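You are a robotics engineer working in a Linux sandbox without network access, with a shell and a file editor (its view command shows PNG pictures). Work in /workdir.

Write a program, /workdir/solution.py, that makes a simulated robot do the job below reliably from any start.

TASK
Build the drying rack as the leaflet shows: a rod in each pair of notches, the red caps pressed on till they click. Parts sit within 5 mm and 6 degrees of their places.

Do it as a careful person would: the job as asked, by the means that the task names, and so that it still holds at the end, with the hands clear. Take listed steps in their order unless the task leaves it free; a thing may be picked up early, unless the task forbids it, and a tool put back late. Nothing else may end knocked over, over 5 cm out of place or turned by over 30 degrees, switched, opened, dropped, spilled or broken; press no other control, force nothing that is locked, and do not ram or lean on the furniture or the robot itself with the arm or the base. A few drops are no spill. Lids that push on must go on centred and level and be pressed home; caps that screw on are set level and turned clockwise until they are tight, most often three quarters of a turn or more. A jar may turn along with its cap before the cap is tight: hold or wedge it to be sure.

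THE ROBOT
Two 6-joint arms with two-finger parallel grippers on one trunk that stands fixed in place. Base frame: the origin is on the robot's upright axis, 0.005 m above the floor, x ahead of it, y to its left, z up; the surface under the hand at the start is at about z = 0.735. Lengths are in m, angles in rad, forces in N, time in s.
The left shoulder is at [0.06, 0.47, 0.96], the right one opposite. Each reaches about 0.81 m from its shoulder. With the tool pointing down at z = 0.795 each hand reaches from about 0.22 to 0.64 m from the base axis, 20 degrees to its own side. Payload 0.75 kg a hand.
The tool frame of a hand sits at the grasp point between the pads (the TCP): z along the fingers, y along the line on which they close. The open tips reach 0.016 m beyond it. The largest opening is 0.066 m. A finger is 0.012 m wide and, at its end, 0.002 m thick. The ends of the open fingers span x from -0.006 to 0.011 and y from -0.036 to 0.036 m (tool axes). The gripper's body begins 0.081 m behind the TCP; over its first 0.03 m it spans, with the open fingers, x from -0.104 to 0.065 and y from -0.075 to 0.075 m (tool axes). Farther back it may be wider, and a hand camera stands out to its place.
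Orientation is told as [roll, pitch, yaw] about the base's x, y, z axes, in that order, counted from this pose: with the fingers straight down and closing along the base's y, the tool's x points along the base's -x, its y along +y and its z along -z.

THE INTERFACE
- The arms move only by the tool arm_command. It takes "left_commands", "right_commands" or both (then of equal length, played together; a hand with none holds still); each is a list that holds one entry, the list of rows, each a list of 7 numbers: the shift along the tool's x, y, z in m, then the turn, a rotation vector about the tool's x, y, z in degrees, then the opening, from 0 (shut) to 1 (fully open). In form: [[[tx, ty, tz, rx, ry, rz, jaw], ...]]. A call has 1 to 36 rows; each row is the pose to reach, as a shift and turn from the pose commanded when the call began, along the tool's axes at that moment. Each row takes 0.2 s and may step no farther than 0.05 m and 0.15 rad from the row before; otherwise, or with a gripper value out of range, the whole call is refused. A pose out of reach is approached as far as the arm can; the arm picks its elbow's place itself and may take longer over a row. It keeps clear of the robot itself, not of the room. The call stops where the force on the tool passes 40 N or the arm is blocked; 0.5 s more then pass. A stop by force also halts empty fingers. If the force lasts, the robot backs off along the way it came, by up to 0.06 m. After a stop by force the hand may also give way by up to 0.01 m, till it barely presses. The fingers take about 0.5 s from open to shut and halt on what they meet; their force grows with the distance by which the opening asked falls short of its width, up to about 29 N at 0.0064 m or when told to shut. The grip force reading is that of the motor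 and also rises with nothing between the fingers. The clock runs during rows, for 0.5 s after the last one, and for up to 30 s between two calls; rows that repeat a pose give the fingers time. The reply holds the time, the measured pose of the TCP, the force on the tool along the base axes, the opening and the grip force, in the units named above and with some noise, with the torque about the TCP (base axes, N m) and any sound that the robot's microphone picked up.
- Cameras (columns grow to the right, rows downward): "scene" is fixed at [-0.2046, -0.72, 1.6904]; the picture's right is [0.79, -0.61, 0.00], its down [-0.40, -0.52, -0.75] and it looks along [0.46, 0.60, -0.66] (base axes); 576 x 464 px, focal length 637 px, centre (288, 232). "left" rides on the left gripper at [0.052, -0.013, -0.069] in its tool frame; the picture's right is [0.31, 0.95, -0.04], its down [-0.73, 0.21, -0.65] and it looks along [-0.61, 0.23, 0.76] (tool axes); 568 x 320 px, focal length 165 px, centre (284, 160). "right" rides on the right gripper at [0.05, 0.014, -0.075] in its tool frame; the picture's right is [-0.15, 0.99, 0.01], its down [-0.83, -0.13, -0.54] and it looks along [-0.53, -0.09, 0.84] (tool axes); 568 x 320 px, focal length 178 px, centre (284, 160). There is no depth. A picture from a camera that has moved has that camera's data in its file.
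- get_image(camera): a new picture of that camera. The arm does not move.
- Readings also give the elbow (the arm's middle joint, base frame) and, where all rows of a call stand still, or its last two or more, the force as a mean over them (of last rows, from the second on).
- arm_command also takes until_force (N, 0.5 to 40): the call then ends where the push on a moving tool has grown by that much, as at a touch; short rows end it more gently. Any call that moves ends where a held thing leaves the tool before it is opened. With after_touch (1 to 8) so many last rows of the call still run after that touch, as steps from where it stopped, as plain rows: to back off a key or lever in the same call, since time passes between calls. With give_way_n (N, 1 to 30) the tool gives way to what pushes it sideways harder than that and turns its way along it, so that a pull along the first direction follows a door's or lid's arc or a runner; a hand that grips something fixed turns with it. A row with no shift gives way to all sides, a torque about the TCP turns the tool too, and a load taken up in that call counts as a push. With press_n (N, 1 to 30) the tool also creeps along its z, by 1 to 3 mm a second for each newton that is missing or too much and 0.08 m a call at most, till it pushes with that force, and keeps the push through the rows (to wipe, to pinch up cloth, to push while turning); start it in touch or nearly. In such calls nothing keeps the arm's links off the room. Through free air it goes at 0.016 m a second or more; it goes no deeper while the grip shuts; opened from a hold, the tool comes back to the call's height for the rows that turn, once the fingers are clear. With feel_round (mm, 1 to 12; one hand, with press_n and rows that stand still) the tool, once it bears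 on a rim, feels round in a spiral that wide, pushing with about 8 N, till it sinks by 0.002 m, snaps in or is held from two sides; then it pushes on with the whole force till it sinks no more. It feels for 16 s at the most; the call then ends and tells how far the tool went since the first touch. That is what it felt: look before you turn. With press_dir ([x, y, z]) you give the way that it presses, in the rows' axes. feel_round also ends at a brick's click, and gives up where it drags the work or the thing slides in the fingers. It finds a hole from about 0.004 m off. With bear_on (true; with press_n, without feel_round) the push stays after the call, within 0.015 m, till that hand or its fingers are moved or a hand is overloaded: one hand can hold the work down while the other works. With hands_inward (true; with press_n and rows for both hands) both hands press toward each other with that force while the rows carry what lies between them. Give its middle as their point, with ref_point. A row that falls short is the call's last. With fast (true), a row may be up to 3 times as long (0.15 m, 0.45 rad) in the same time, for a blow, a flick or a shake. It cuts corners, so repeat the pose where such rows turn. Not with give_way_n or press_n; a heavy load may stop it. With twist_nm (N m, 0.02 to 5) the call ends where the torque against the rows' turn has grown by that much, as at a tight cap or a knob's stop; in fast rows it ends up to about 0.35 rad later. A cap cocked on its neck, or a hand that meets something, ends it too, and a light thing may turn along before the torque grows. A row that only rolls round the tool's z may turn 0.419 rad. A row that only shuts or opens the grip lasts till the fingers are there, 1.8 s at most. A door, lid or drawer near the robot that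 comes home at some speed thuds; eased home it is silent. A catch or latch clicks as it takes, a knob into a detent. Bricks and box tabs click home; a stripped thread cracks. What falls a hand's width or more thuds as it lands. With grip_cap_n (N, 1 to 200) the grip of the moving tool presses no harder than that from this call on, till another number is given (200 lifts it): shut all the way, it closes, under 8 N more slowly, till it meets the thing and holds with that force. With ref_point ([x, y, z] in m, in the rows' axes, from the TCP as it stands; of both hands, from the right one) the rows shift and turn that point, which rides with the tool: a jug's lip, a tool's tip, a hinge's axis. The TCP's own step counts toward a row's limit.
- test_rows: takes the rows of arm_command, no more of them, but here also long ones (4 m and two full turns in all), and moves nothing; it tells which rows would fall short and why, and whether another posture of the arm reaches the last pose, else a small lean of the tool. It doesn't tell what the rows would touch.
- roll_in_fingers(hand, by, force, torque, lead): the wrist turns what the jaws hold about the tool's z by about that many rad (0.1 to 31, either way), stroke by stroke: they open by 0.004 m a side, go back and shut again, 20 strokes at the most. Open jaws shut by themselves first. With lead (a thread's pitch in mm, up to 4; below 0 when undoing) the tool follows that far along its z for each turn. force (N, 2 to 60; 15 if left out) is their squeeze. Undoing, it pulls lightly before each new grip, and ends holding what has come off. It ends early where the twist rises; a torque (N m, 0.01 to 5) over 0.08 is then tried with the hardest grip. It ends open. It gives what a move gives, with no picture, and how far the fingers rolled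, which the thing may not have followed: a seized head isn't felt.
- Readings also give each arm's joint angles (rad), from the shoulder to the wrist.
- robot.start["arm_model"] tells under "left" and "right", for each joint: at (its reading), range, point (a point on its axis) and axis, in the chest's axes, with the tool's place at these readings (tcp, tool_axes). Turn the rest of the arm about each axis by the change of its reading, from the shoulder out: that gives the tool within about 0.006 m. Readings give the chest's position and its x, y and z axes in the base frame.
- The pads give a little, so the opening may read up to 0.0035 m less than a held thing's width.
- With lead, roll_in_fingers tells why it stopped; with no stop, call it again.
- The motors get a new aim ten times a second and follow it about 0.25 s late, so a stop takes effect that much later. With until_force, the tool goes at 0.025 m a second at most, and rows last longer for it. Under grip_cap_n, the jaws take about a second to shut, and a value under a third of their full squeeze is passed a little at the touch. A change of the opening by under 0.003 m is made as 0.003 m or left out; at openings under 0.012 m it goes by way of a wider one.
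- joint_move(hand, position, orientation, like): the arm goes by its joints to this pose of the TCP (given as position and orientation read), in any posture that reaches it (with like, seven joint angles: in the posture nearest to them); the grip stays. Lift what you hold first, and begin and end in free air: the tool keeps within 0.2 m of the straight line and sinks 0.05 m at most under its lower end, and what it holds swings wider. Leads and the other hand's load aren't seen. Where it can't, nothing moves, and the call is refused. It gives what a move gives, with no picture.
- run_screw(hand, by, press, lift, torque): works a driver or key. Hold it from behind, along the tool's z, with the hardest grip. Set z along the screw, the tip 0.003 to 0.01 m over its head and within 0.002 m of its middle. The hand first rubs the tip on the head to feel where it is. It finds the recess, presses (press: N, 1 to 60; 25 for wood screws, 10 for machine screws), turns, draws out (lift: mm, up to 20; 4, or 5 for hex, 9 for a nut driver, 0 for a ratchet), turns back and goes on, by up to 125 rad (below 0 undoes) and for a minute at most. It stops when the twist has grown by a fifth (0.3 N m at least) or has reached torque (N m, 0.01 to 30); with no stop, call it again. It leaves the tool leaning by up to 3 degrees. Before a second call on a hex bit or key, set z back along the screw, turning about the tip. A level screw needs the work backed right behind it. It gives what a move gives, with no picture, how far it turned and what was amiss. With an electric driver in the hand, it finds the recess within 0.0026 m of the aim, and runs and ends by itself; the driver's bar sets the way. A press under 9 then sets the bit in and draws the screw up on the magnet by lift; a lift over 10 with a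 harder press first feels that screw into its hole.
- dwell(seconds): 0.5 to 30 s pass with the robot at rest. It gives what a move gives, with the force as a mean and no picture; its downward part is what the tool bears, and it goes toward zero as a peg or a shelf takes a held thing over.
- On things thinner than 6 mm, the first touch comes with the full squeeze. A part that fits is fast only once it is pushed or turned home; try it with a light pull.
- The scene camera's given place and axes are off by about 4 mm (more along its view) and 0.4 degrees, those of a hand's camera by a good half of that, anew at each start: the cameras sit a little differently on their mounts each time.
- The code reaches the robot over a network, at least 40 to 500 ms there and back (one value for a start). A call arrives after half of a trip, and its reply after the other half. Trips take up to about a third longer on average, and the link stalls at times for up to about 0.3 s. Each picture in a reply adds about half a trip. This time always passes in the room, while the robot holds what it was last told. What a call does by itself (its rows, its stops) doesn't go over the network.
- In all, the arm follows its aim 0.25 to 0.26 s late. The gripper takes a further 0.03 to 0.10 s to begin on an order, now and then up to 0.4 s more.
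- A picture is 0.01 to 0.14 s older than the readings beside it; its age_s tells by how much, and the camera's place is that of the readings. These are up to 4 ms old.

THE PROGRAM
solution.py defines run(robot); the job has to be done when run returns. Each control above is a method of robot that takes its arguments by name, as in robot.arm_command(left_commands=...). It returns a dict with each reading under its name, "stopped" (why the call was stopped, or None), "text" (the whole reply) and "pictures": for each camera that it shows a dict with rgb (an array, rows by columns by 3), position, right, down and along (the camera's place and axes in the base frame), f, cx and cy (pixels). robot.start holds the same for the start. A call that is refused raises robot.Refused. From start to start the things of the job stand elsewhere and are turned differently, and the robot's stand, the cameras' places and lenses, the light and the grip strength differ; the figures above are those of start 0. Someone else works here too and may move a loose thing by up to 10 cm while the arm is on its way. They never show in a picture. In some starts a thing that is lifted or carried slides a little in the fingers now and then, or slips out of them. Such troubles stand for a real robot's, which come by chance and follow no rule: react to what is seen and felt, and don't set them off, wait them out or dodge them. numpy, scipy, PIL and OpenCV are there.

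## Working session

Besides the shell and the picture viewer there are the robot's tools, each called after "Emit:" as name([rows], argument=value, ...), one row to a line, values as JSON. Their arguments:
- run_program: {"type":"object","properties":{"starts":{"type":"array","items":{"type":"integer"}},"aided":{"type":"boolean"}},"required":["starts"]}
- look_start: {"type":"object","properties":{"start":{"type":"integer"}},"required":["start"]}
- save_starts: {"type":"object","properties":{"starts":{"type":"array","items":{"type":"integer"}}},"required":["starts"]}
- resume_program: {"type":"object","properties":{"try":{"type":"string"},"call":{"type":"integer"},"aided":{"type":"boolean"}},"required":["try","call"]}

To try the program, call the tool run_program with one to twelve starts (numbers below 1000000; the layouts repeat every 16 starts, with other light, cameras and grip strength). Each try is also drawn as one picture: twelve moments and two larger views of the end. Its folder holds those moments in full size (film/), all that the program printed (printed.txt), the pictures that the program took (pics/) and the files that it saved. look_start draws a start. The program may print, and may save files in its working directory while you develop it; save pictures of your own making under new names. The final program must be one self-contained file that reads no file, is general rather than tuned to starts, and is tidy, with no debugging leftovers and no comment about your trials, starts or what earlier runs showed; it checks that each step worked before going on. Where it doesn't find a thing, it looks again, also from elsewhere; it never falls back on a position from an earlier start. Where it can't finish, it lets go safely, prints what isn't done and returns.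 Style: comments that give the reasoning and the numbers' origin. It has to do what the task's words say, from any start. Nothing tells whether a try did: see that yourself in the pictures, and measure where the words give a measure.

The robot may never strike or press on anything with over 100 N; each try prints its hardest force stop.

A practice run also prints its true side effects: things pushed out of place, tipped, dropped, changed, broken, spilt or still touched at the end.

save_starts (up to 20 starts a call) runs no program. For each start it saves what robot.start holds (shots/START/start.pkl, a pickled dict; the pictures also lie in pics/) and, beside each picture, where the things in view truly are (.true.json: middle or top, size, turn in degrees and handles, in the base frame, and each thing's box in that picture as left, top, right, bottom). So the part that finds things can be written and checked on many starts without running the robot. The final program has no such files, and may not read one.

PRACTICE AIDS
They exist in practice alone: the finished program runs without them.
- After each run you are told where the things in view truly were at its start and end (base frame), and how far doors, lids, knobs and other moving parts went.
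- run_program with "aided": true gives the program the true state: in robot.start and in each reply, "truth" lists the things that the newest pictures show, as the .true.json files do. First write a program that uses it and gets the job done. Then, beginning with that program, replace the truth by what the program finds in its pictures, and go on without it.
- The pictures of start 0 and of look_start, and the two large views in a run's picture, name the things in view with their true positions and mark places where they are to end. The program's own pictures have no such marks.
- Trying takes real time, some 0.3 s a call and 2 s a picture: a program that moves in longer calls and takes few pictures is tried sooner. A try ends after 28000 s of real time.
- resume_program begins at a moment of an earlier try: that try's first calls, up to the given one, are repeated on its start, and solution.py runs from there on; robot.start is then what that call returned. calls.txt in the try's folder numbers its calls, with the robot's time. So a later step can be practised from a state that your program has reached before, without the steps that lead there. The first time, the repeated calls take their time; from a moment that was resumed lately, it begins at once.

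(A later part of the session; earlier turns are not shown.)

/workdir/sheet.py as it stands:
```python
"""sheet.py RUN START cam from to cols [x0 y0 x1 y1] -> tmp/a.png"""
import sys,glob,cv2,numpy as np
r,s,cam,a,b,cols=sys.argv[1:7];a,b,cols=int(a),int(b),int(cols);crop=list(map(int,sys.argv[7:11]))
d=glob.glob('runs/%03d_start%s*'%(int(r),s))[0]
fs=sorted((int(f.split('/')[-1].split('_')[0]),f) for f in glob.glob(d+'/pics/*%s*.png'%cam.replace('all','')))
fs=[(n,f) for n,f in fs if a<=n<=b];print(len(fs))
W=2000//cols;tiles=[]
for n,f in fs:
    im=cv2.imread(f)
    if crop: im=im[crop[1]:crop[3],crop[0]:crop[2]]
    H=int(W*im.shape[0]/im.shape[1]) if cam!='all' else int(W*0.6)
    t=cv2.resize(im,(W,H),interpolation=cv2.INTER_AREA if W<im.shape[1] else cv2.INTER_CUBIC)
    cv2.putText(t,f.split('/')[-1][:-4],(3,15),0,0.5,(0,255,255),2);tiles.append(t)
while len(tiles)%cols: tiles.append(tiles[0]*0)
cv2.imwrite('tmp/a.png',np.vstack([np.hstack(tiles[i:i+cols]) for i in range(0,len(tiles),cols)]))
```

View /workdir/tmp/a.png

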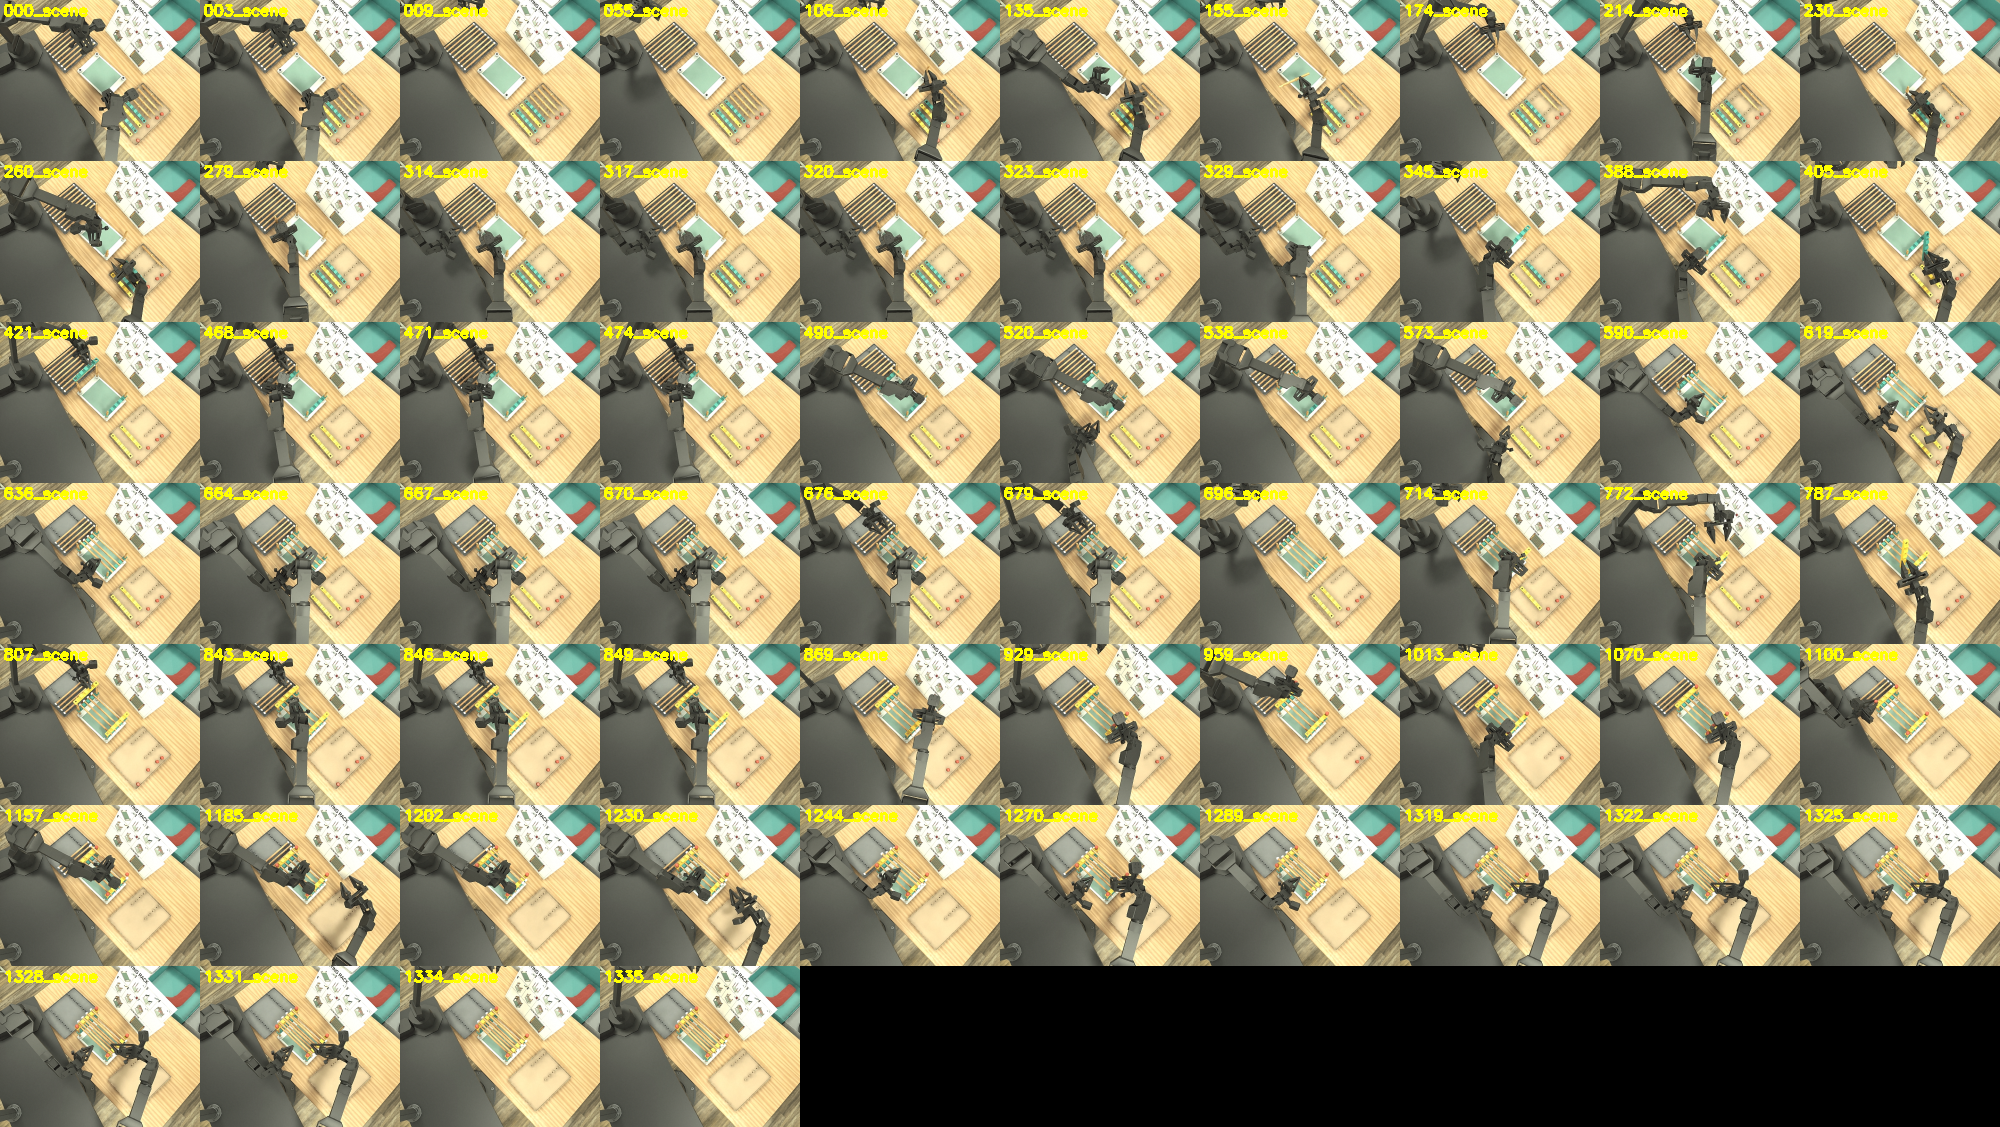

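Emit:
run_program(starts=[199,200,201,202,203,204,205,206])

```text
start 199: the program ran to its end; ended at 1741 s after 1161 calls; force stops 0; side effects: none; picture: runs/032_start199/film.png
truly, at the start (base frame, m): drying rack base middle [0.478, -0.004, 0.755], turned -70.0 degrees; wooden rack post middle [0.698, -0.284, 0.752], turned 2.0 degrees; wooden rack post middle [0.662, -0.285, 0.752], turned 2.0 degrees; wooden rack post middle [0.626, -0.286, 0.752], turned 2.0 degrees; wooden rack post middle [0.589, -0.287, 0.752], turned 2.0 degrees; teal notched rail middle [0.432, -0.289, 0.748], turned -179.0 degrees; teal notched rail middle [0.472, -0.287, 0.748], turned -178.0 degrees; wooden drying rod middle [0.393, 0.407, 0.751], turned 102.0 degrees; wooden drying rod middle [0.4, 0.377, 0.751], turned -78.0 degrees; wooden drying rod middle [0.407, 0.347, 0.751], turned -78.0 degrees; wooden drying rod middle [0.413, 0.317, 0.751], turned -78.0 degrees; yellow notched rail middle [0.55, -0.294, 0.748], turned 179.0 degrees; yellow notched rail middle [0.511, -0.286, 0.748], turned -178.0 degrees; wooden drying rod middle [0.42, 0.287, 0.751], turned -78.0 degrees; wooden drying rod middle [0.426, 0.257, 0.751], turned -78.0 degrees; wooden drying rod middle [0.433, 0.228, 0.751], turned -78.0 degrees
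truly, at the end (base frame, m): drying rack base middle [0.478, -0.004, 0.755], turned -70.0 degrees; wooden rack post middle [0.363, 0.08, 0.843], turned 60.0 degrees; wooden rack post middle [0.446, -0.143, 0.843], turned 114.0 degrees; wooden rack post middle [0.509, 0.135, 0.843], turned 85.0 degrees; wooden rack post middle [0.593, -0.089, 0.843], turned 63.0 degrees; teal notched rail middle [0.52, -0.116, 0.846], turned 111.0 degrees; teal notched rail middle [0.436, 0.108, 0.846], turned -70.0 degrees; wooden drying rod middle [0.526, 0.014, 0.854], turned -159.0 degrees; wooden drying rod middle [0.43, -0.022, 0.931], turned 20.0 degrees; wooden drying rod middle [0.495, 0.001, 0.854], turned -160.0 degrees; wooden drying rod middle [0.462, -0.011, 0.854], turned -159.0 degrees; yellow notched rail middle [0.436, 0.107, 0.922], turned 111.0 degrees; yellow notched rail middle [0.52, -0.116, 0.922], turned -70.0 degrees; wooden drying rod middle [0.43, -0.021, 0.854], turned 20.0 degrees; wooden drying rod middle [0.526, 0.015, 0.931], turned -159.0 degrees; wooden drying rod middle [0.494, 0.002, 0.931], turned -160.0 degrees
Setback: no way to bring the rod to its place
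The rack is built, and all caps have clicked.

start 200: the program ran to its end; ended at 1941 s after 1272 calls; force stops 0; side effects: none; picture: runs/032_start200/film.png
truly, at the start (base frame, m): drying rack base middle [0.561, -0.143, 0.764], turned -122.0 degrees; wooden rack post middle [0.591, -0.473, 0.762], turned 165.0 degrees; wooden rack post middle [0.556, -0.464, 0.762], turned 165.0 degrees; wooden rack post middle [0.521, -0.455, 0.762], turned 165.0 degrees; wooden rack post middle [0.485, -0.446, 0.762], turned 165.0 degrees; teal notched rail middle [0.323, -0.404, 0.758], turned -16.0 degrees; teal notched rail middle [0.37, -0.413, 0.758], turned 165.0 degrees; wooden drying rod middle [0.591, 0.287, 0.761], turned 82.0 degrees; wooden drying rod middle [0.587, 0.257, 0.761], turned -98.0 degrees; wooden drying rod middle [0.583, 0.226, 0.761], turned -98.0 degrees; wooden drying rod middle [0.578, 0.196, 0.761], turned -98.0 degrees; yellow notched rail middle [0.447, -0.433, 0.758], turned -15.0 degrees; yellow notched rail middle [0.409, -0.423, 0.758], turned 165.0 degrees; wooden drying rod middle [0.574, 0.165, 0.761], turned -98.0 degrees; wooden drying rod middle [0.57, 0.135, 0.761], turned -98.0 degrees; wooden drying rod middle [0.566, 0.105, 0.761], turned -98.0 degrees
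truly, at the end (base frame, m): drying rack base middle [0.563, -0.14, 0.764], turned -120.0 degrees; wooden rack post middle [0.435, -0.205, 0.853], turned -54.0 degrees; wooden rack post middle [0.555, 0.003, 0.853], turned 63.0 degrees; wooden rack post middle [0.572, -0.283, 0.853], turned -48.0 degrees; wooden rack post middle [0.691, -0.075, 0.853], turned 2.0 degrees; teal notched rail middle [0.622, -0.037, 0.856], turned -120.0 degrees; teal notched rail middle [0.503, -0.244, 0.856], turned -120.0 degrees; wooden drying rod middle [0.606, -0.168, 0.865], turned -30.0 degrees; wooden drying rod middle [0.577, -0.151, 0.865], turned 150.0 degrees; wooden drying rod middle [0.548, -0.13, 0.865], turned 150.0 degrees; wooden drying rod middle [0.519, -0.112, 0.865], turned 150.0 degrees; yellow notched rail middle [0.503, -0.244, 0.933], turned -120.0 degrees; yellow notched rail middle [0.623, -0.036, 0.933], turned 60.0 degrees; wooden drying rod middle [0.607, -0.168, 0.941], turned -30.0 degrees; wooden drying rod middle [0.579, -0.148, 0.941], turned -30.0 degrees; wooden drying rod middle [0.548, -0.132, 0.941], turned -30.0 degrees
The rack is built, and all caps have clicked.

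start 201: the program ran to its end; ended at 2256 s after 1399 calls; force stops 0; side effects: none; picture: runs/032_start201/film.png
truly, at the start (base frame, m): drying rack base middle [0.49, 0.055, 0.755], turned -79.0 degrees; wooden rack post middle [0.632, -0.288, 0.752], turned 164.0 degrees; wooden rack post middle [0.597, -0.279, 0.752], turned 164.0 degrees; wooden rack post middle [0.562, -0.269, 0.752], turned 164.0 degrees; wooden rack post middle [0.526, -0.259, 0.752], turned 164.0 degrees; teal notched rail middle [0.45, -0.235, 0.748], turned -16.0 degrees; teal notched rail middle [0.412, -0.224, 0.748], turned 164.0 degrees; wooden drying rod middle [0.468, 0.459, 0.751], turned 91.0 degrees; wooden drying rod middle [0.468, 0.429, 0.751], turned -89.0 degrees; wooden drying rod middle [0.469, 0.398, 0.751], turned -89.0 degrees; wooden drying rod middle [0.469, 0.367, 0.751], turned -89.0 degrees; yellow notched rail middle [0.488, -0.245, 0.748], turned -16.0 degrees; yellow notched rail middle [0.38, -0.205, 0.748], turned 163.0 degrees; wooden drying rod middle [0.47, 0.337, 0.751], turned -89.0 degrees; wooden drying rod middle [0.47, 0.306, 0.751], turned -89.0 degrees; wooden drying rod middle [0.471, 0.275, 0.751], turned -89.0 degrees
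truly, at the end (base frame, m): drying rack base middle [0.567, 0.058, 0.755], turned -78.0 degrees; wooden rack post middle [0.466, 0.16, 0.843], turned 60.0 degrees; wooden rack post middle [0.515, -0.075, 0.843], turned -12.0 degrees; wooden rack post middle [0.62, 0.192, 0.843], turned 115.0 degrees; teal notched rail middle [0.543, 0.175, 0.846], turned -78.0 degrees; teal notched rail middle [0.591, -0.059, 0.846], turned 102.0 degrees; wooden drying rod middle [0.618, 0.067, 0.855], turned -168.0 degrees; wooden drying rod middle [0.584, 0.062, 0.855], turned -169.0 degrees; wooden drying rod middle [0.551, 0.054, 0.855], turned -168.0 degrees; wooden drying rod middle [0.517, 0.047, 0.855], turned -168.0 degrees; yellow notched rail middle [0.543, 0.175, 0.923], turned 102.0 degrees; yellow notched rail middle [0.592, -0.059, 0.923], turned 102.0 degrees; wooden drying rod middle [0.618, 0.07, 0.931], turned -168.0 degrees; wooden drying rod middle [0.584, 0.062, 0.931], turned -168.0 degrees; wooden drying rod middle [0.551, 0.054, 0.931], turned -168.0 degrees; wooden drying rod middle [0.517, 0.048, 0.931], turned 12.0 degrees
Setback: the base was moved meanwhile
The rack is built, and all caps have clicked.

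start 202: the program ran to its end; ended at 2203 s after 1460 calls; force stops 0; side effects: none; picture: runs/032_start202/film.png
truly, at the start (base frame, m): drying rack base middle [0.526, 0.051, 0.753], turned -66.0 degrees; wooden rack post middle [0.699, -0.232, 0.751], turned -161.0 degrees; wooden rack post middle [0.664, -0.244, 0.751], turned -161.0 degrees; wooden rack post middle [0.628, -0.256, 0.751], turned -161.0 degrees; wooden rack post middle [0.593, -0.269, 0.751], turned -161.0 degrees; teal notched rail middle [0.514, -0.293, 0.747], turned -161.0 degrees; teal notched rail middle [0.433, -0.333, 0.747], turned 21.0 degrees; wooden drying rod middle [0.396, 0.453, 0.75], turned 103.0 degrees; wooden drying rod middle [0.404, 0.422, 0.75], turned -77.0 degrees; wooden drying rod middle [0.411, 0.391, 0.75], turned -77.0 degrees; wooden drying rod middle [0.418, 0.36, 0.75], turned -77.0 degrees; yellow notched rail middle [0.476, -0.307, 0.747], turned 19.0 degrees; yellow notched rail middle [0.558, -0.288, 0.747], turned -162.0 degrees; wooden drying rod middle [0.426, 0.329, 0.75], turned -77.0 degrees; wooden drying rod middle [0.433, 0.299, 0.75], turned -77.0 degrees; wooden drying rod middle [0.44, 0.268, 0.75], turned -77.0 degrees
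truly, at the end (base frame, m): drying rack base middle [0.526, 0.051, 0.753], turned -66.0 degrees; wooden rack post middle [0.402, 0.13, 0.845], turned 73.0 degrees; wooden rack post middle [0.503, -0.095, 0.845], turned 83.0 degrees; wooden rack post middle [0.651, -0.029, 0.845], turned 51.0 degrees; teal notched rail middle [0.476, 0.163, 0.848], turned -66.0 degrees; teal notched rail middle [0.577, -0.062, 0.848], turned 114.0 degrees; wooden drying rod middle [0.542, 0.058, 0.857], turned -156.0 degrees; wooden drying rod middle [0.574, 0.074, 0.857], turned 24.0 degrees; wooden drying rod middle [0.51, 0.043, 0.857], turned 24.0 degrees; wooden drying rod middle [0.479, 0.027, 0.857], turned 24.0 degrees; yellow notched rail middle [0.577, -0.062, 0.927], turned 114.0 degrees; yellow notched rail middle [0.476, 0.163, 0.927], turned -66.0 degrees; wooden drying rod middle [0.575, 0.074, 0.936], turned 24.0 degrees; wooden drying rod middle [0.544, 0.056, 0.936], turned 24.0 degrees; wooden drying rod middle [0.51, 0.043, 0.936], turned 24.0 degrees; wooden drying rod middle [0.477, 0.03, 0.936], turned 24.0 degrees
Setback: the fingers haven't closed squarely on the teal rail
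Setback: something is in the way of the left hand
Setback: something is in the way of the left hand
The rack is built, and all caps have clicked.

start 203: the program ran to its end; ended at 1369 s after 571 calls; force stops 0; side effects: none; picture: runs/032_start203/film.png
truly, at the start (base frame, m): drying rack base middle [0.46, 0.0, 0.77], turned -75.0 degrees; wooden rack post middle [0.624, -0.241, 0.768], turned -157.0 degrees; wooden rack post middle [0.591, -0.256, 0.768], turned -157.0 degrees; wooden rack post middle [0.559, -0.27, 0.768], turned -157.0 degrees; wooden rack post middle [0.526, -0.284, 0.768], turned -157.0 degrees; teal notched rail middle [0.381, -0.343, 0.764], turned -157.0 degrees; teal notched rail middle [0.452, -0.312, 0.764], turned 23.0 degrees; wooden drying rod middle [0.363, 0.415, 0.767], turned -84.0 degrees; wooden drying rod middle [0.366, 0.385, 0.767], turned -84.0 degrees; wooden drying rod middle [0.369, 0.355, 0.767], turned -84.0 degrees; wooden drying rod middle [0.372, 0.325, 0.767], turned -84.0 degrees; yellow notched rail middle [0.488, -0.297, 0.764], turned -157.0 degrees; yellow notched rail middle [0.42, -0.334, 0.764], turned 26.0 degrees; wooden drying rod middle [0.376, 0.295, 0.767], turned -84.0 degrees; wooden drying rod middle [0.379, 0.265, 0.767], turned -84.0 degrees; wooden drying rod middle [0.382, 0.235, 0.767], turned -84.0 degrees
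truly, at the end (base frame, m): drying rack base middle [0.514, 0.008, 0.77], turned -76.0 degrees; wooden rack post middle [0.733, -0.218, 0.759], turned 12.0 degrees; wooden rack post middle [0.59, -0.25, 0.768], turned 23.0 degrees; wooden rack post middle [0.557, -0.264, 0.768], turned 23.0 degrees; wooden rack post middle [0.617, -0.088, 0.857], turned -15.0 degrees; teal notched rail middle [0.382, -0.343, 0.764], turned -157.0 degrees; teal notched rail middle [0.453, -0.312, 0.764], turned 23.0 degrees; wooden drying rod middle [0.363, 0.415, 0.767], turned -84.0 degrees; wooden drying rod middle [0.366, 0.385, 0.767], turned -84.0 degrees; wooden drying rod middle [0.369, 0.355, 0.767], turned -84.0 degrees; wooden drying rod middle [0.372, 0.325, 0.767], turned -84.0 degrees; yellow notched rail middle [0.489, -0.297, 0.764], turned -157.0 degrees; yellow notched rail middle [0.42, -0.334, 0.764], turned 26.0 degrees; wooden drying rod middle [0.376, 0.295, 0.767], turned -84.0 degrees; wooden drying rod middle [0.379, 0.265, 0.767], turned -84.0 degrees; wooden drying rod middle [0.382, 0.235, 0.767], turned -84.0 degrees
Setback: the post isn't where it was seen
Setback: the post isn't where it was seen
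Setback: the post isn't where it was seen
Setback: the post isn't where it was seen
Setback: the post isn't where it was seen
Setback: the post isn't where it was seen
Setback: the post isn't where it was seen
Setback: no way to bring the post to its place
Setback: the post isn't where it was seen
Setback: the post isn't where it was seen
Setback: the post isn't where it was seen
Setback: no way to bring the post to its place
Setback: no way to bring the post to its place
Not done: 3 of the 4 posts.
Not done: 2 of the 2 teal rails.
Not done: 8 of the 8 rods.
Not done: 2 of the 2 yellow rails.
Not done: 4 of the 4 caps.

start 204: the program ran to its end; ended at 1675 s after 1242 calls; force stops 0; side effects: none; picture: runs/032_start204/film.png
truly, at the start (base frame, m): drying rack base middle [0.524, 0.004, 0.765], turned -98.0 degrees; wooden rack post middle [0.649, -0.287, 0.762], turned 177.0 degrees; wooden rack post middle [0.611, -0.285, 0.762], turned 177.0 degrees; wooden rack post middle [0.574, -0.283, 0.762], turned 177.0 degrees; wooden rack post middle [0.536, -0.281, 0.762], turned 177.0 degrees; teal notched rail middle [0.494, -0.276, 0.758], turned 177.0 degrees; teal notched rail middle [0.453, -0.274, 0.758], turned 0.0 degrees; wooden drying rod middle [0.56, 0.441, 0.761], turned 86.0 degrees; wooden drying rod middle [0.558, 0.409, 0.761], turned -94.0 degrees; wooden drying rod middle [0.556, 0.378, 0.761], turned -94.0 degrees; wooden drying rod middle [0.553, 0.346, 0.761], turned -94.0 degrees; yellow notched rail middle [0.371, -0.269, 0.758], turned -5.0 degrees; yellow notched rail middle [0.412, -0.271, 0.758], turned 177.0 degrees; wooden drying rod middle [0.551, 0.314, 0.761], turned -94.0 degrees; wooden drying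 rod middle [0.548, 0.282, 0.761], turned -94.0 degrees; wooden drying rod middle [0.546, 0.25, 0.761], turned -94.0 degrees
truly, at the end (base frame, m): drying rack base middle [0.524, 0.004, 0.765], turned -98.0 degrees; wooden rack post middle [0.426, -0.108, 0.857], turned -38.0 degrees; wooden rack post middle [0.461, 0.138, 0.857], turned 67.0 degrees; wooden rack post middle [0.587, -0.131, 0.857], turned 67.0 degrees; wooden rack post middle [0.623, 0.115, 0.857], turned -175.0 degrees; teal notched rail middle [0.507, -0.12, 0.86], turned 82.0 degrees; teal notched rail middle [0.543, 0.127, 0.86], turned 82.0 degrees; wooden drying rod middle [0.578, -0.003, 0.869], turned -8.0 degrees; wooden drying rod middle [0.543, 0.001, 0.869], turned -8.0 degrees; wooden drying rod middle [0.472, 0.011, 0.869], turned 172.0 degrees; wooden drying rod middle [0.507, 0.006, 0.869], turned 172.0 degrees; yellow notched rail middle [0.543, 0.127, 0.94], turned 82.0 degrees; yellow notched rail middle [0.507, -0.119, 0.94], turned 82.0 degrees; wooden drying rod middle [0.578, -0.003, 0.949], turned 172.0 degrees; wooden drying rod middle [0.542, 0.001, 0.949], turned 171.0 degrees; wooden drying rod middle [0.507, 0.007, 0.949], turned -8.0 degrees
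The rack is built, and all caps have clicked.

start 205: the program ran to its end; ended at 2251 s after 1816 calls; force stops 0; side effects: none; picture: runs/032_start205/film.png
truly, at the start (base frame, m): drying rack base middle [0.566, 0.029, 0.769], turned -71.0 degrees; wooden rack post middle [0.733, -0.234, 0.767], turned -171.0 degrees; wooden rack post middle [0.697, -0.24, 0.767], turned -171.0 degrees; wooden rack post middle [0.66, -0.246, 0.767], turned -171.0 degrees; wooden rack post middle [0.623, -0.253, 0.767], turned -171.0 degrees; teal notched rail middle [0.541, -0.274, 0.763], turned 6.0 degrees; teal notched rail middle [0.5, -0.261, 0.763], turned -173.0 degrees; wooden drying rod middle [0.442, 0.447, 0.766], turned -71.0 degrees; wooden drying rod middle [0.453, 0.418, 0.766], turned -71.0 degrees; wooden drying rod middle [0.463, 0.388, 0.766], turned -71.0 degrees; wooden drying rod middle [0.473, 0.359, 0.766], turned -71.0 degrees; yellow notched rail middle [0.463, -0.276, 0.763], turned -171.0 degrees; yellow notched rail middle [0.582, -0.256, 0.763], turned 9.0 degrees; wooden drying rod middle [0.484, 0.329, 0.766], turned -71.0 degrees; wooden drying rod middle [0.494, 0.299, 0.766], turned -71.0 degrees; wooden drying rod middle [0.504, 0.27, 0.766], turned -71.0 degrees
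truly, at the end (base frame, m): drying rack base middle [0.566, 0.029, 0.769], turned -71.0 degrees; wooden rack post middle [0.45, 0.119, 0.86], turned 25.0 degrees; wooden rack post middle [0.529, -0.112, 0.86], turned -55.0 degrees; wooden rack post middle [0.602, 0.171, 0.86], turned 146.0 degrees; teal notched rail middle [0.527, 0.145, 0.863], turned -71.0 degrees; teal notched rail middle [0.606, -0.086, 0.863], turned 109.0 degrees; wooden drying rod middle [0.616, 0.046, 0.872], turned 19.0 degrees; wooden drying rod middle [0.584, 0.034, 0.872], turned -161.0 degrees; wooden drying rod middle [0.549, 0.024, 0.872], turned -161.0 degrees; wooden drying rod middle [0.515, 0.014, 0.872], turned 19.0 degrees; yellow notched rail middle [0.605, -0.087, 0.941], turned 109.0 degrees; yellow notched rail middle [0.526, 0.145, 0.941], turned 109.0 degrees; wooden drying rod middle [0.615, 0.047, 0.95], turned -161.0 degrees; wooden drying rod middle [0.582, 0.035, 0.95], turned -161.0 degrees; wooden drying rod middle [0.549, 0.022, 0.95], turned -161.0 degrees; wooden drying rod middle [0.516, 0.011, 0.95], turned 19.0 degrees
Setback: no way to bring the post to its place
Setback: the fingers don't get round the yellow rail
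Setback: the cap isn't where it should be
Setback: the cap doesn't go in
Setback: the cap doesn't go in
Setback: the cap doesn't go in
The rack is built, and all caps have clicked.

start 206: the program ran to its end; ended at 2662 s after 1018 calls; force stops 0; side effects: rack rail on the floor; picture: runs/032_start206/film.png
truly, at the start (base frame, m): drying rack base middle [0.549, -0.03, 0.765], turned -94.0 degrees; wooden rack post middle [0.621, -0.35, 0.762], turned 174.0 degrees; wooden rack post middle [0.582, -0.345, 0.762], turned 174.0 degrees; wooden rack post middle [0.542, -0.341, 0.762], turned 174.0 degrees; wooden rack post middle [0.503, -0.336, 0.762], turned 174.0 degrees; teal notched rail middle [0.459, -0.328, 0.758], turned 174.0 degrees; teal notched rail middle [0.368, -0.328, 0.758], turned 172.0 degrees; wooden drying rod middle [0.613, 0.403, 0.761], turned 80.0 degrees; wooden drying rod middle [0.607, 0.37, 0.761], turned -100.0 degrees; wooden drying rod middle [0.601, 0.337, 0.761], turned -100.0 degrees; wooden drying rod middle [0.596, 0.304, 0.761], turned -100.0 degrees; yellow notched rail middle [0.331, -0.314, 0.758], turned 174.0 degrees; yellow notched rail middle [0.416, -0.323, 0.758], turned 174.0 degrees; wooden drying rod middle [0.59, 0.271, 0.761], turned -100.0 degrees; wooden drying rod middle [0.584, 0.238, 0.761], turned -100.0 degrees; wooden drying rod middle [0.579, 0.205, 0.761], turned -100.0 degrees
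truly, at the end (base frame, m): drying rack base middle [0.549, -0.03, 0.765], turned -94.0 degrees; wooden rack post middle [0.455, -0.155, 0.862], turned -37.0 degrees; wooden rack post middle [0.472, 0.106, 0.862], turned 18.0 degrees; wooden rack post middle [0.626, -0.166, 0.862], turned -23.0 degrees; wooden rack post middle [0.643, 0.094, 0.862], turned -169.0 degrees; teal notched rail middle [0.558, 0.1, 0.865], turned 86.0 degrees; teal notched rail middle [0.066, -0.364, 0.013], turned -77.0 degrees; wooden drying rod middle [0.613, 0.403, 0.761], turned 80.0 degrees; wooden drying rod middle [0.607, 0.37, 0.761], turned -100.0 degrees; wooden drying rod middle [0.601, 0.337, 0.761], turned -100.0 degrees; wooden drying rod middle [0.596, 0.304, 0.761], turned -100.0 degrees; yellow notched rail middle [0.332, -0.314, 0.758], turned 174.0 degrees; yellow notched rail middle [0.416, -0.323, 0.758], turned 174.0 degrees; wooden drying rod middle [0.59, 0.271, 0.761], turned -100.0 degrees; wooden drying rod middle [0.584, 0.238, 0.761], turned -100.0 degrees; wooden drying rod middle [0.579, 0.205, 0.761], turned -100.0 degrees
Setback: the right arm stopped: stopped in row 5 (right hand): the held thing left the tool; the commanded pose is now the measured one
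Setback: a teal rail had to be searched for
Setback: a teal rail had to be searched for
Setback: a teal rail had to be searched for
Setback: a teal rail had to be searched for
Setback: a teal rail had to be searched for
Setback: a teal rail had to be searched for
Setback: a teal rail had to be searched for
Setback: a teal rail had to be searched for
Setback: a teal rail had to be searched for
Setback: a teal rail had to be searched for
Setback: a teal rail had to be searched for
Setback: a teal rail had to be searched for
Setback: a teal rail had to be searched for
Not done: 1 of the 2 teal rails.
Not done: 8 of the 8 rods.
Not done: 2 of the 2 yellow rails.
Not done: 4 of the 4 caps.
```

```bash
cd /workdir && python sheet.py 32 203 scene 0 9999 8 && cp tmp/a.png tmp/b.png && python sheet.py 32 206 scene 0 520 6
```

```text
32
24
```

View /workdir/tmp/b.png

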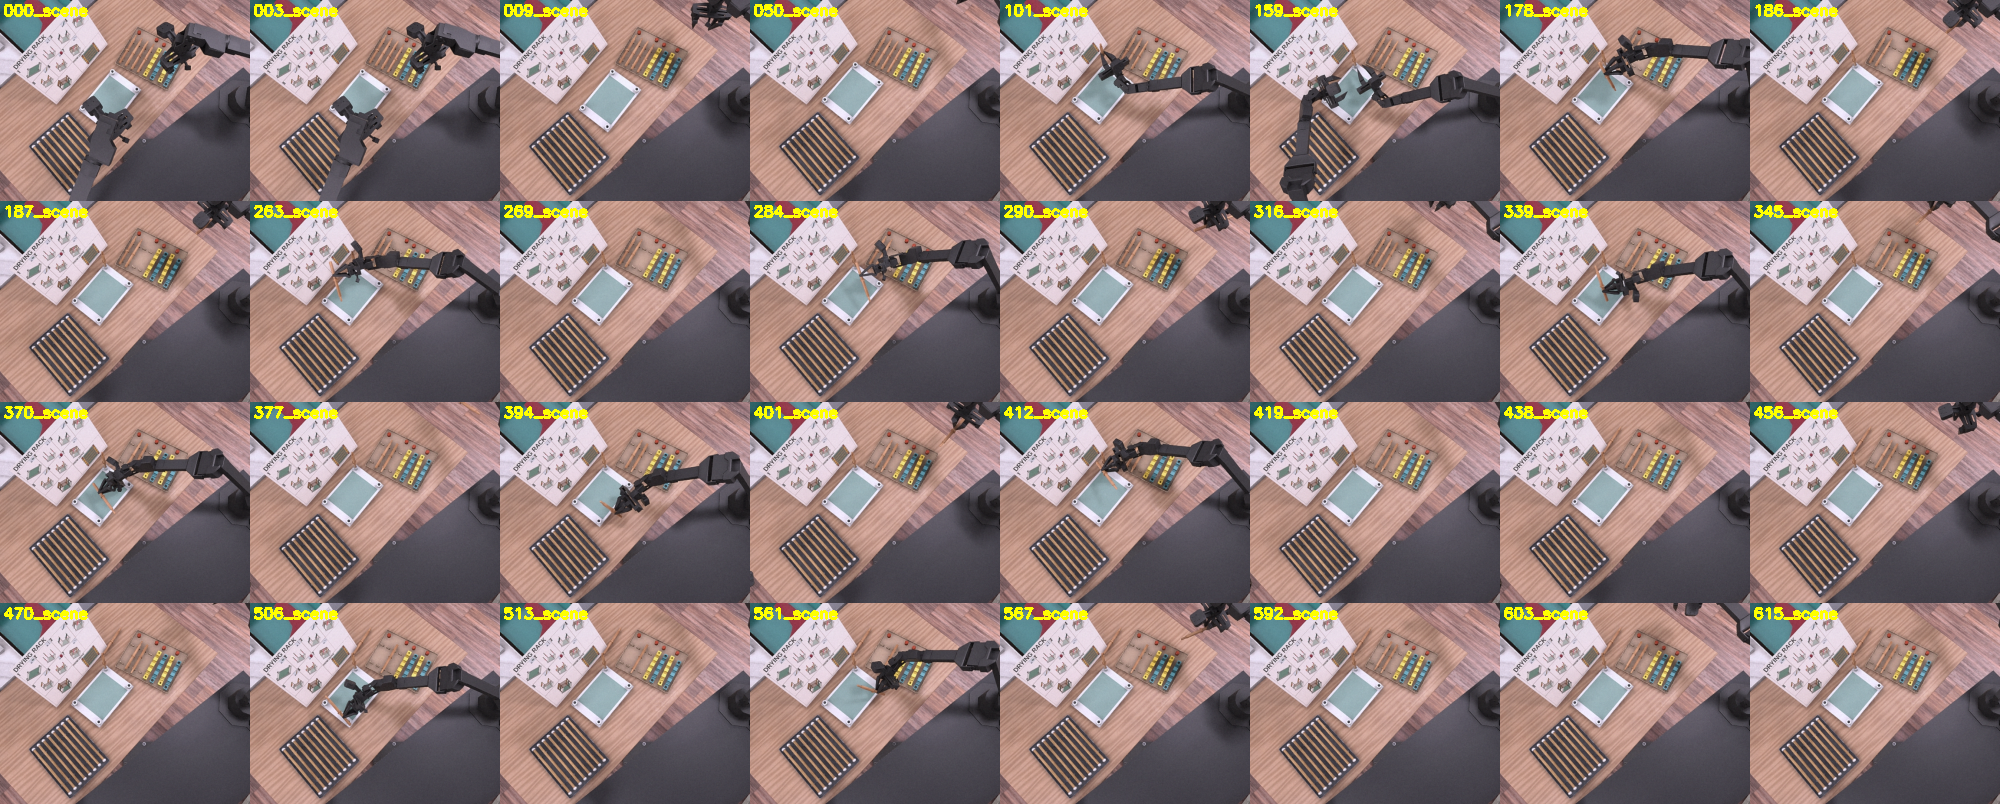

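View /workdir/tmp/a.png

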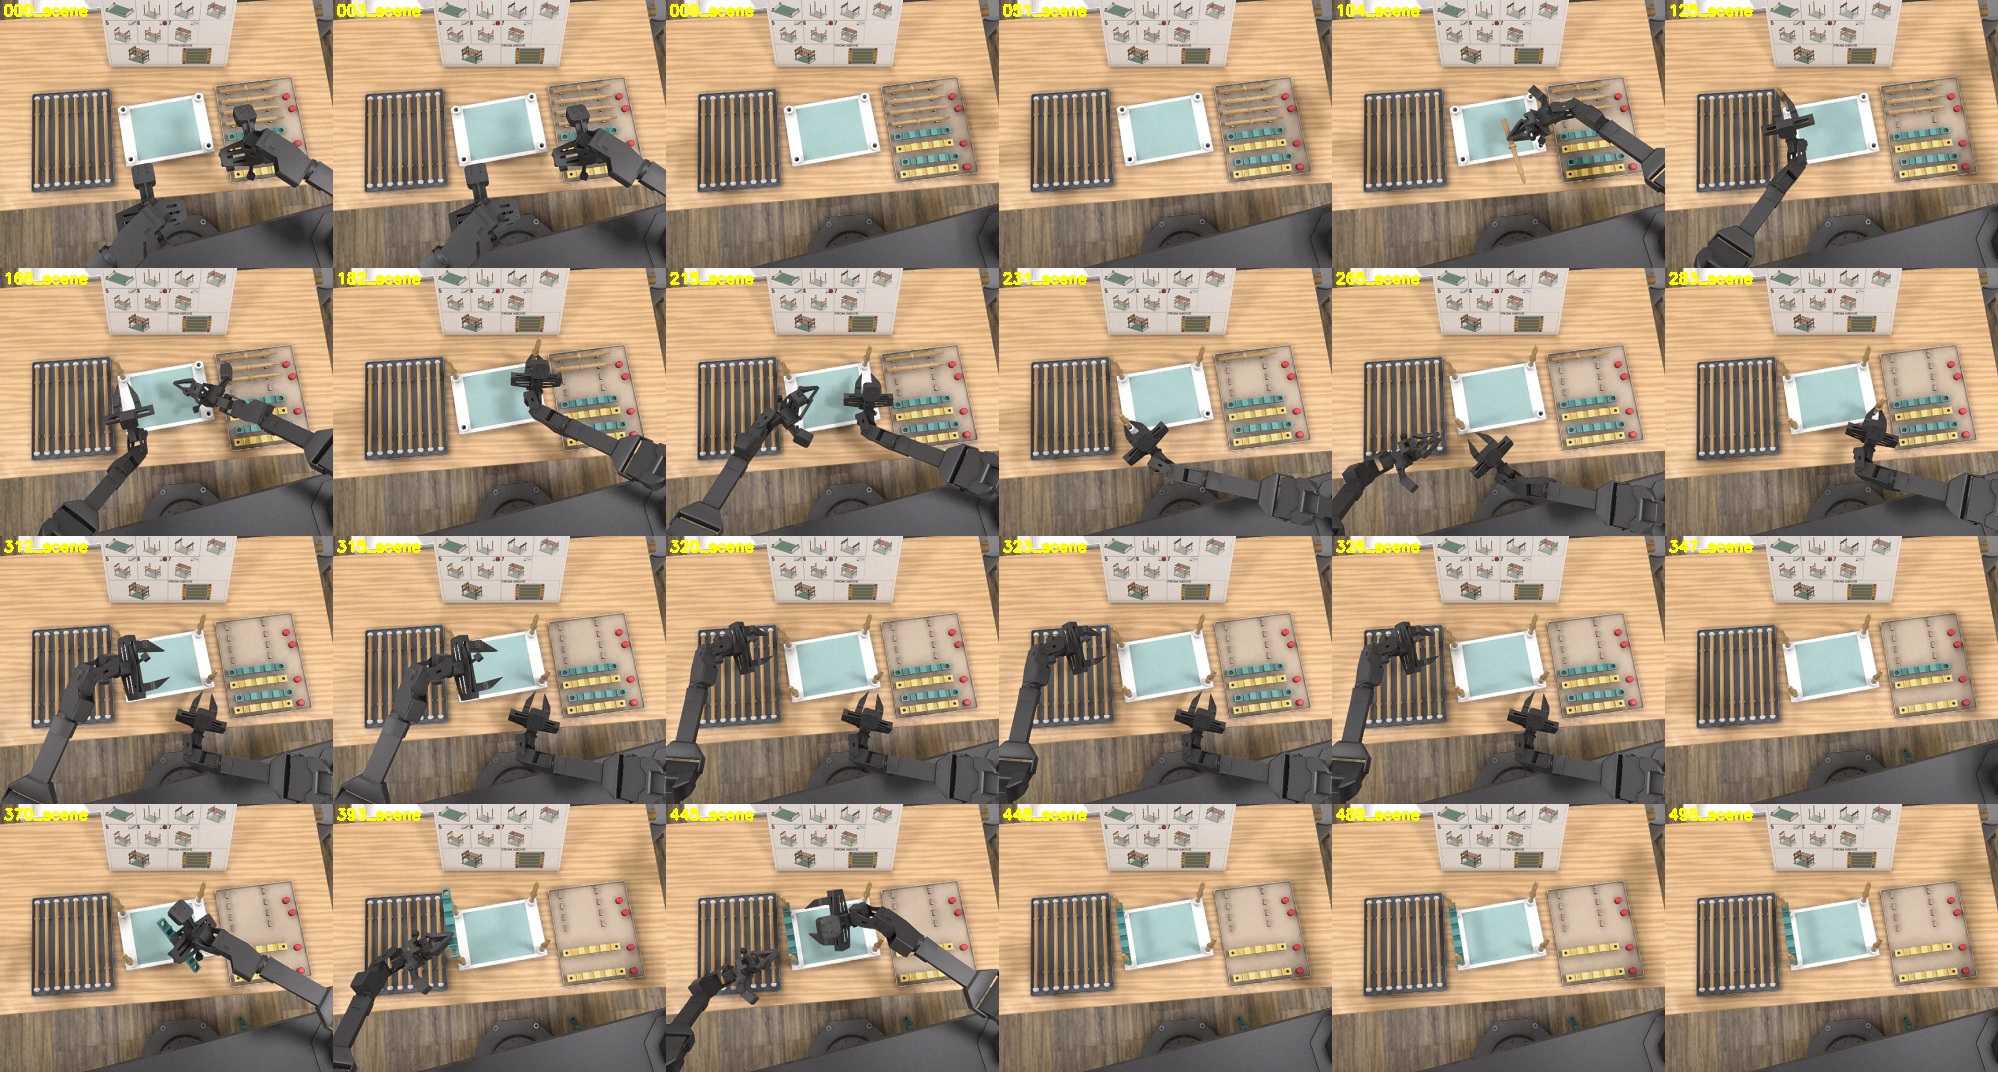

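```bash
cd /workdir && ls runs/032_start203/pics/*.png | xargs -n1 basename | sort -n | tr '\n' ' ' | sed 's/.png//g' | cut -c1-2500; python - <<'E'
import cv2,numpy as np,glob
d='runs/032_start203/pics/'
fs=sorted((int(f.split('/')[-1].split('_')[0]),f) for f in glob.glob(d+'*left.png'))
fs=[f for n,f in fs if n>170][:12]
T=[]
for f in fs:
    im=cv2.imread(f);im=cv2.resize(im,(666,375));cv2.putText(im,f.split('/')[-1],(3,15),0,0.5,(0,255,255),2);T.append(im)
while len(T)%3:T.append(T[0]*0)
cv2.imwrite('tmp/b.png',np.vstack([np.hstack(T[i:i+3]) for i in range(0,len(T),3)]))
E
python sheet.py 32 206 all 326 350 4; sed -n 318,345p runs/032_start206/calls.txt | tr '\n' ';'
```

```text
000_left 000_right 000_scene 001_left 002_right 003_scene 009_scene 011_left 015_left 018_left 022_left 026_left 029_left 033_right 037_right 040_right 042_right 045_right 047_right 050_scene 053_right 056_right 059_right 063_left 066_left 070_right 074_left 076_left 081_right 083_right 086_right 091_right 101_scene 102_right 104_left 106_left 109_left 116_left 117_right 119_left 122_left 124_left 144_left 145_right 147_left 150_left 152_left 157_left 158_right 159_scene 163_right 169_right 178_scene 179_right 182_left 186_scene 187_scene 189_left 191_left 193_left 196_left 198_left 200_left 201_right 203_left 205_left 209_left 211_left 213_left 215_left 217_left 220_left 222_left 224_left 227_left 230_left 232_left 234_left 236_left 238_left 240_left 242_left 245_left 248_left 250_left 253_left 255_left 257_left 260_left 263_scene 264_right 266_left 269_scene 270_right 272_left 274_left 276_left 279_left 281_left 284_scene 285_right 287_left 290_scene 291_right 293_left 295_left 297_left 316_scene 319_right 322_right 327_right 339_scene 340_right 342_left 345_scene 346_right 348_left 350_left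 352_left 354_left 357_left 360_left 362_left 365_left 367_left 370_scene 371_right 374_left 377_scene 378_right 381_left 383_left 386_left 389_left 391_left 394_scene 395_right 398_left 401_scene 402_right 404_left 407_left 409_left 412_scene 413_right 416_left 419_scene 420_right 438_scene 440_left 442_left 446_right 448_right 450_right 452_right 454_right 456_scene 458_right 460_right 462_right 464_right 466_right 468_right 470_scene 472_right 474_right 476_right 478_right 480_right 482_right 484_right 486_right 488_right 491_right 497_right 506_scene 507_right 510_left 513_scene 515_left 517_left 519_left 521_left 523_left 525_left 527_left 529_left 532_left 533_right 535_left 537_left 539_left 541_left 543_left 546_left 548_left 550_left 552_left 554_left 556_left 558_left 561_scene 562_right 564_left 567_scene 568_right 570_left 572_left 574_left 592_scene 595_right 597_right 599_right 601_right 603_scene 605_right 607_right 609_right 611_right 613_right 615_scene 
5
318 628.6 s get_image;319 631.3 s arm_command;320 635.6 s arm_command;321 636.1 s get_image;322 638.0 s arm_command;323 639.2 s arm_command;324 639.7 s get_image;325 641.5 s arm_command;326 642.7 s arm_command;327 643.9 s arm_command;328 645.2 s arm_command;329 646.9 s arm_command;330 648.6 s arm_command;331 654.4 s arm_command;332 654.9 s get_image;333 655.6 s get_image;334 663.0 s arm_command;335 665.9 s arm_command;336 666.4 s get_image;337 668.1 s arm_command;338 669.9 s arm_command;339 670.3 s get_image;340 671.8 s arm_command;341 673.0 s arm_command;342 674.2 s arm_command;343 675.8 s arm_command;344 677.0 s arm_command;345 678.3 s arm_command;
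```

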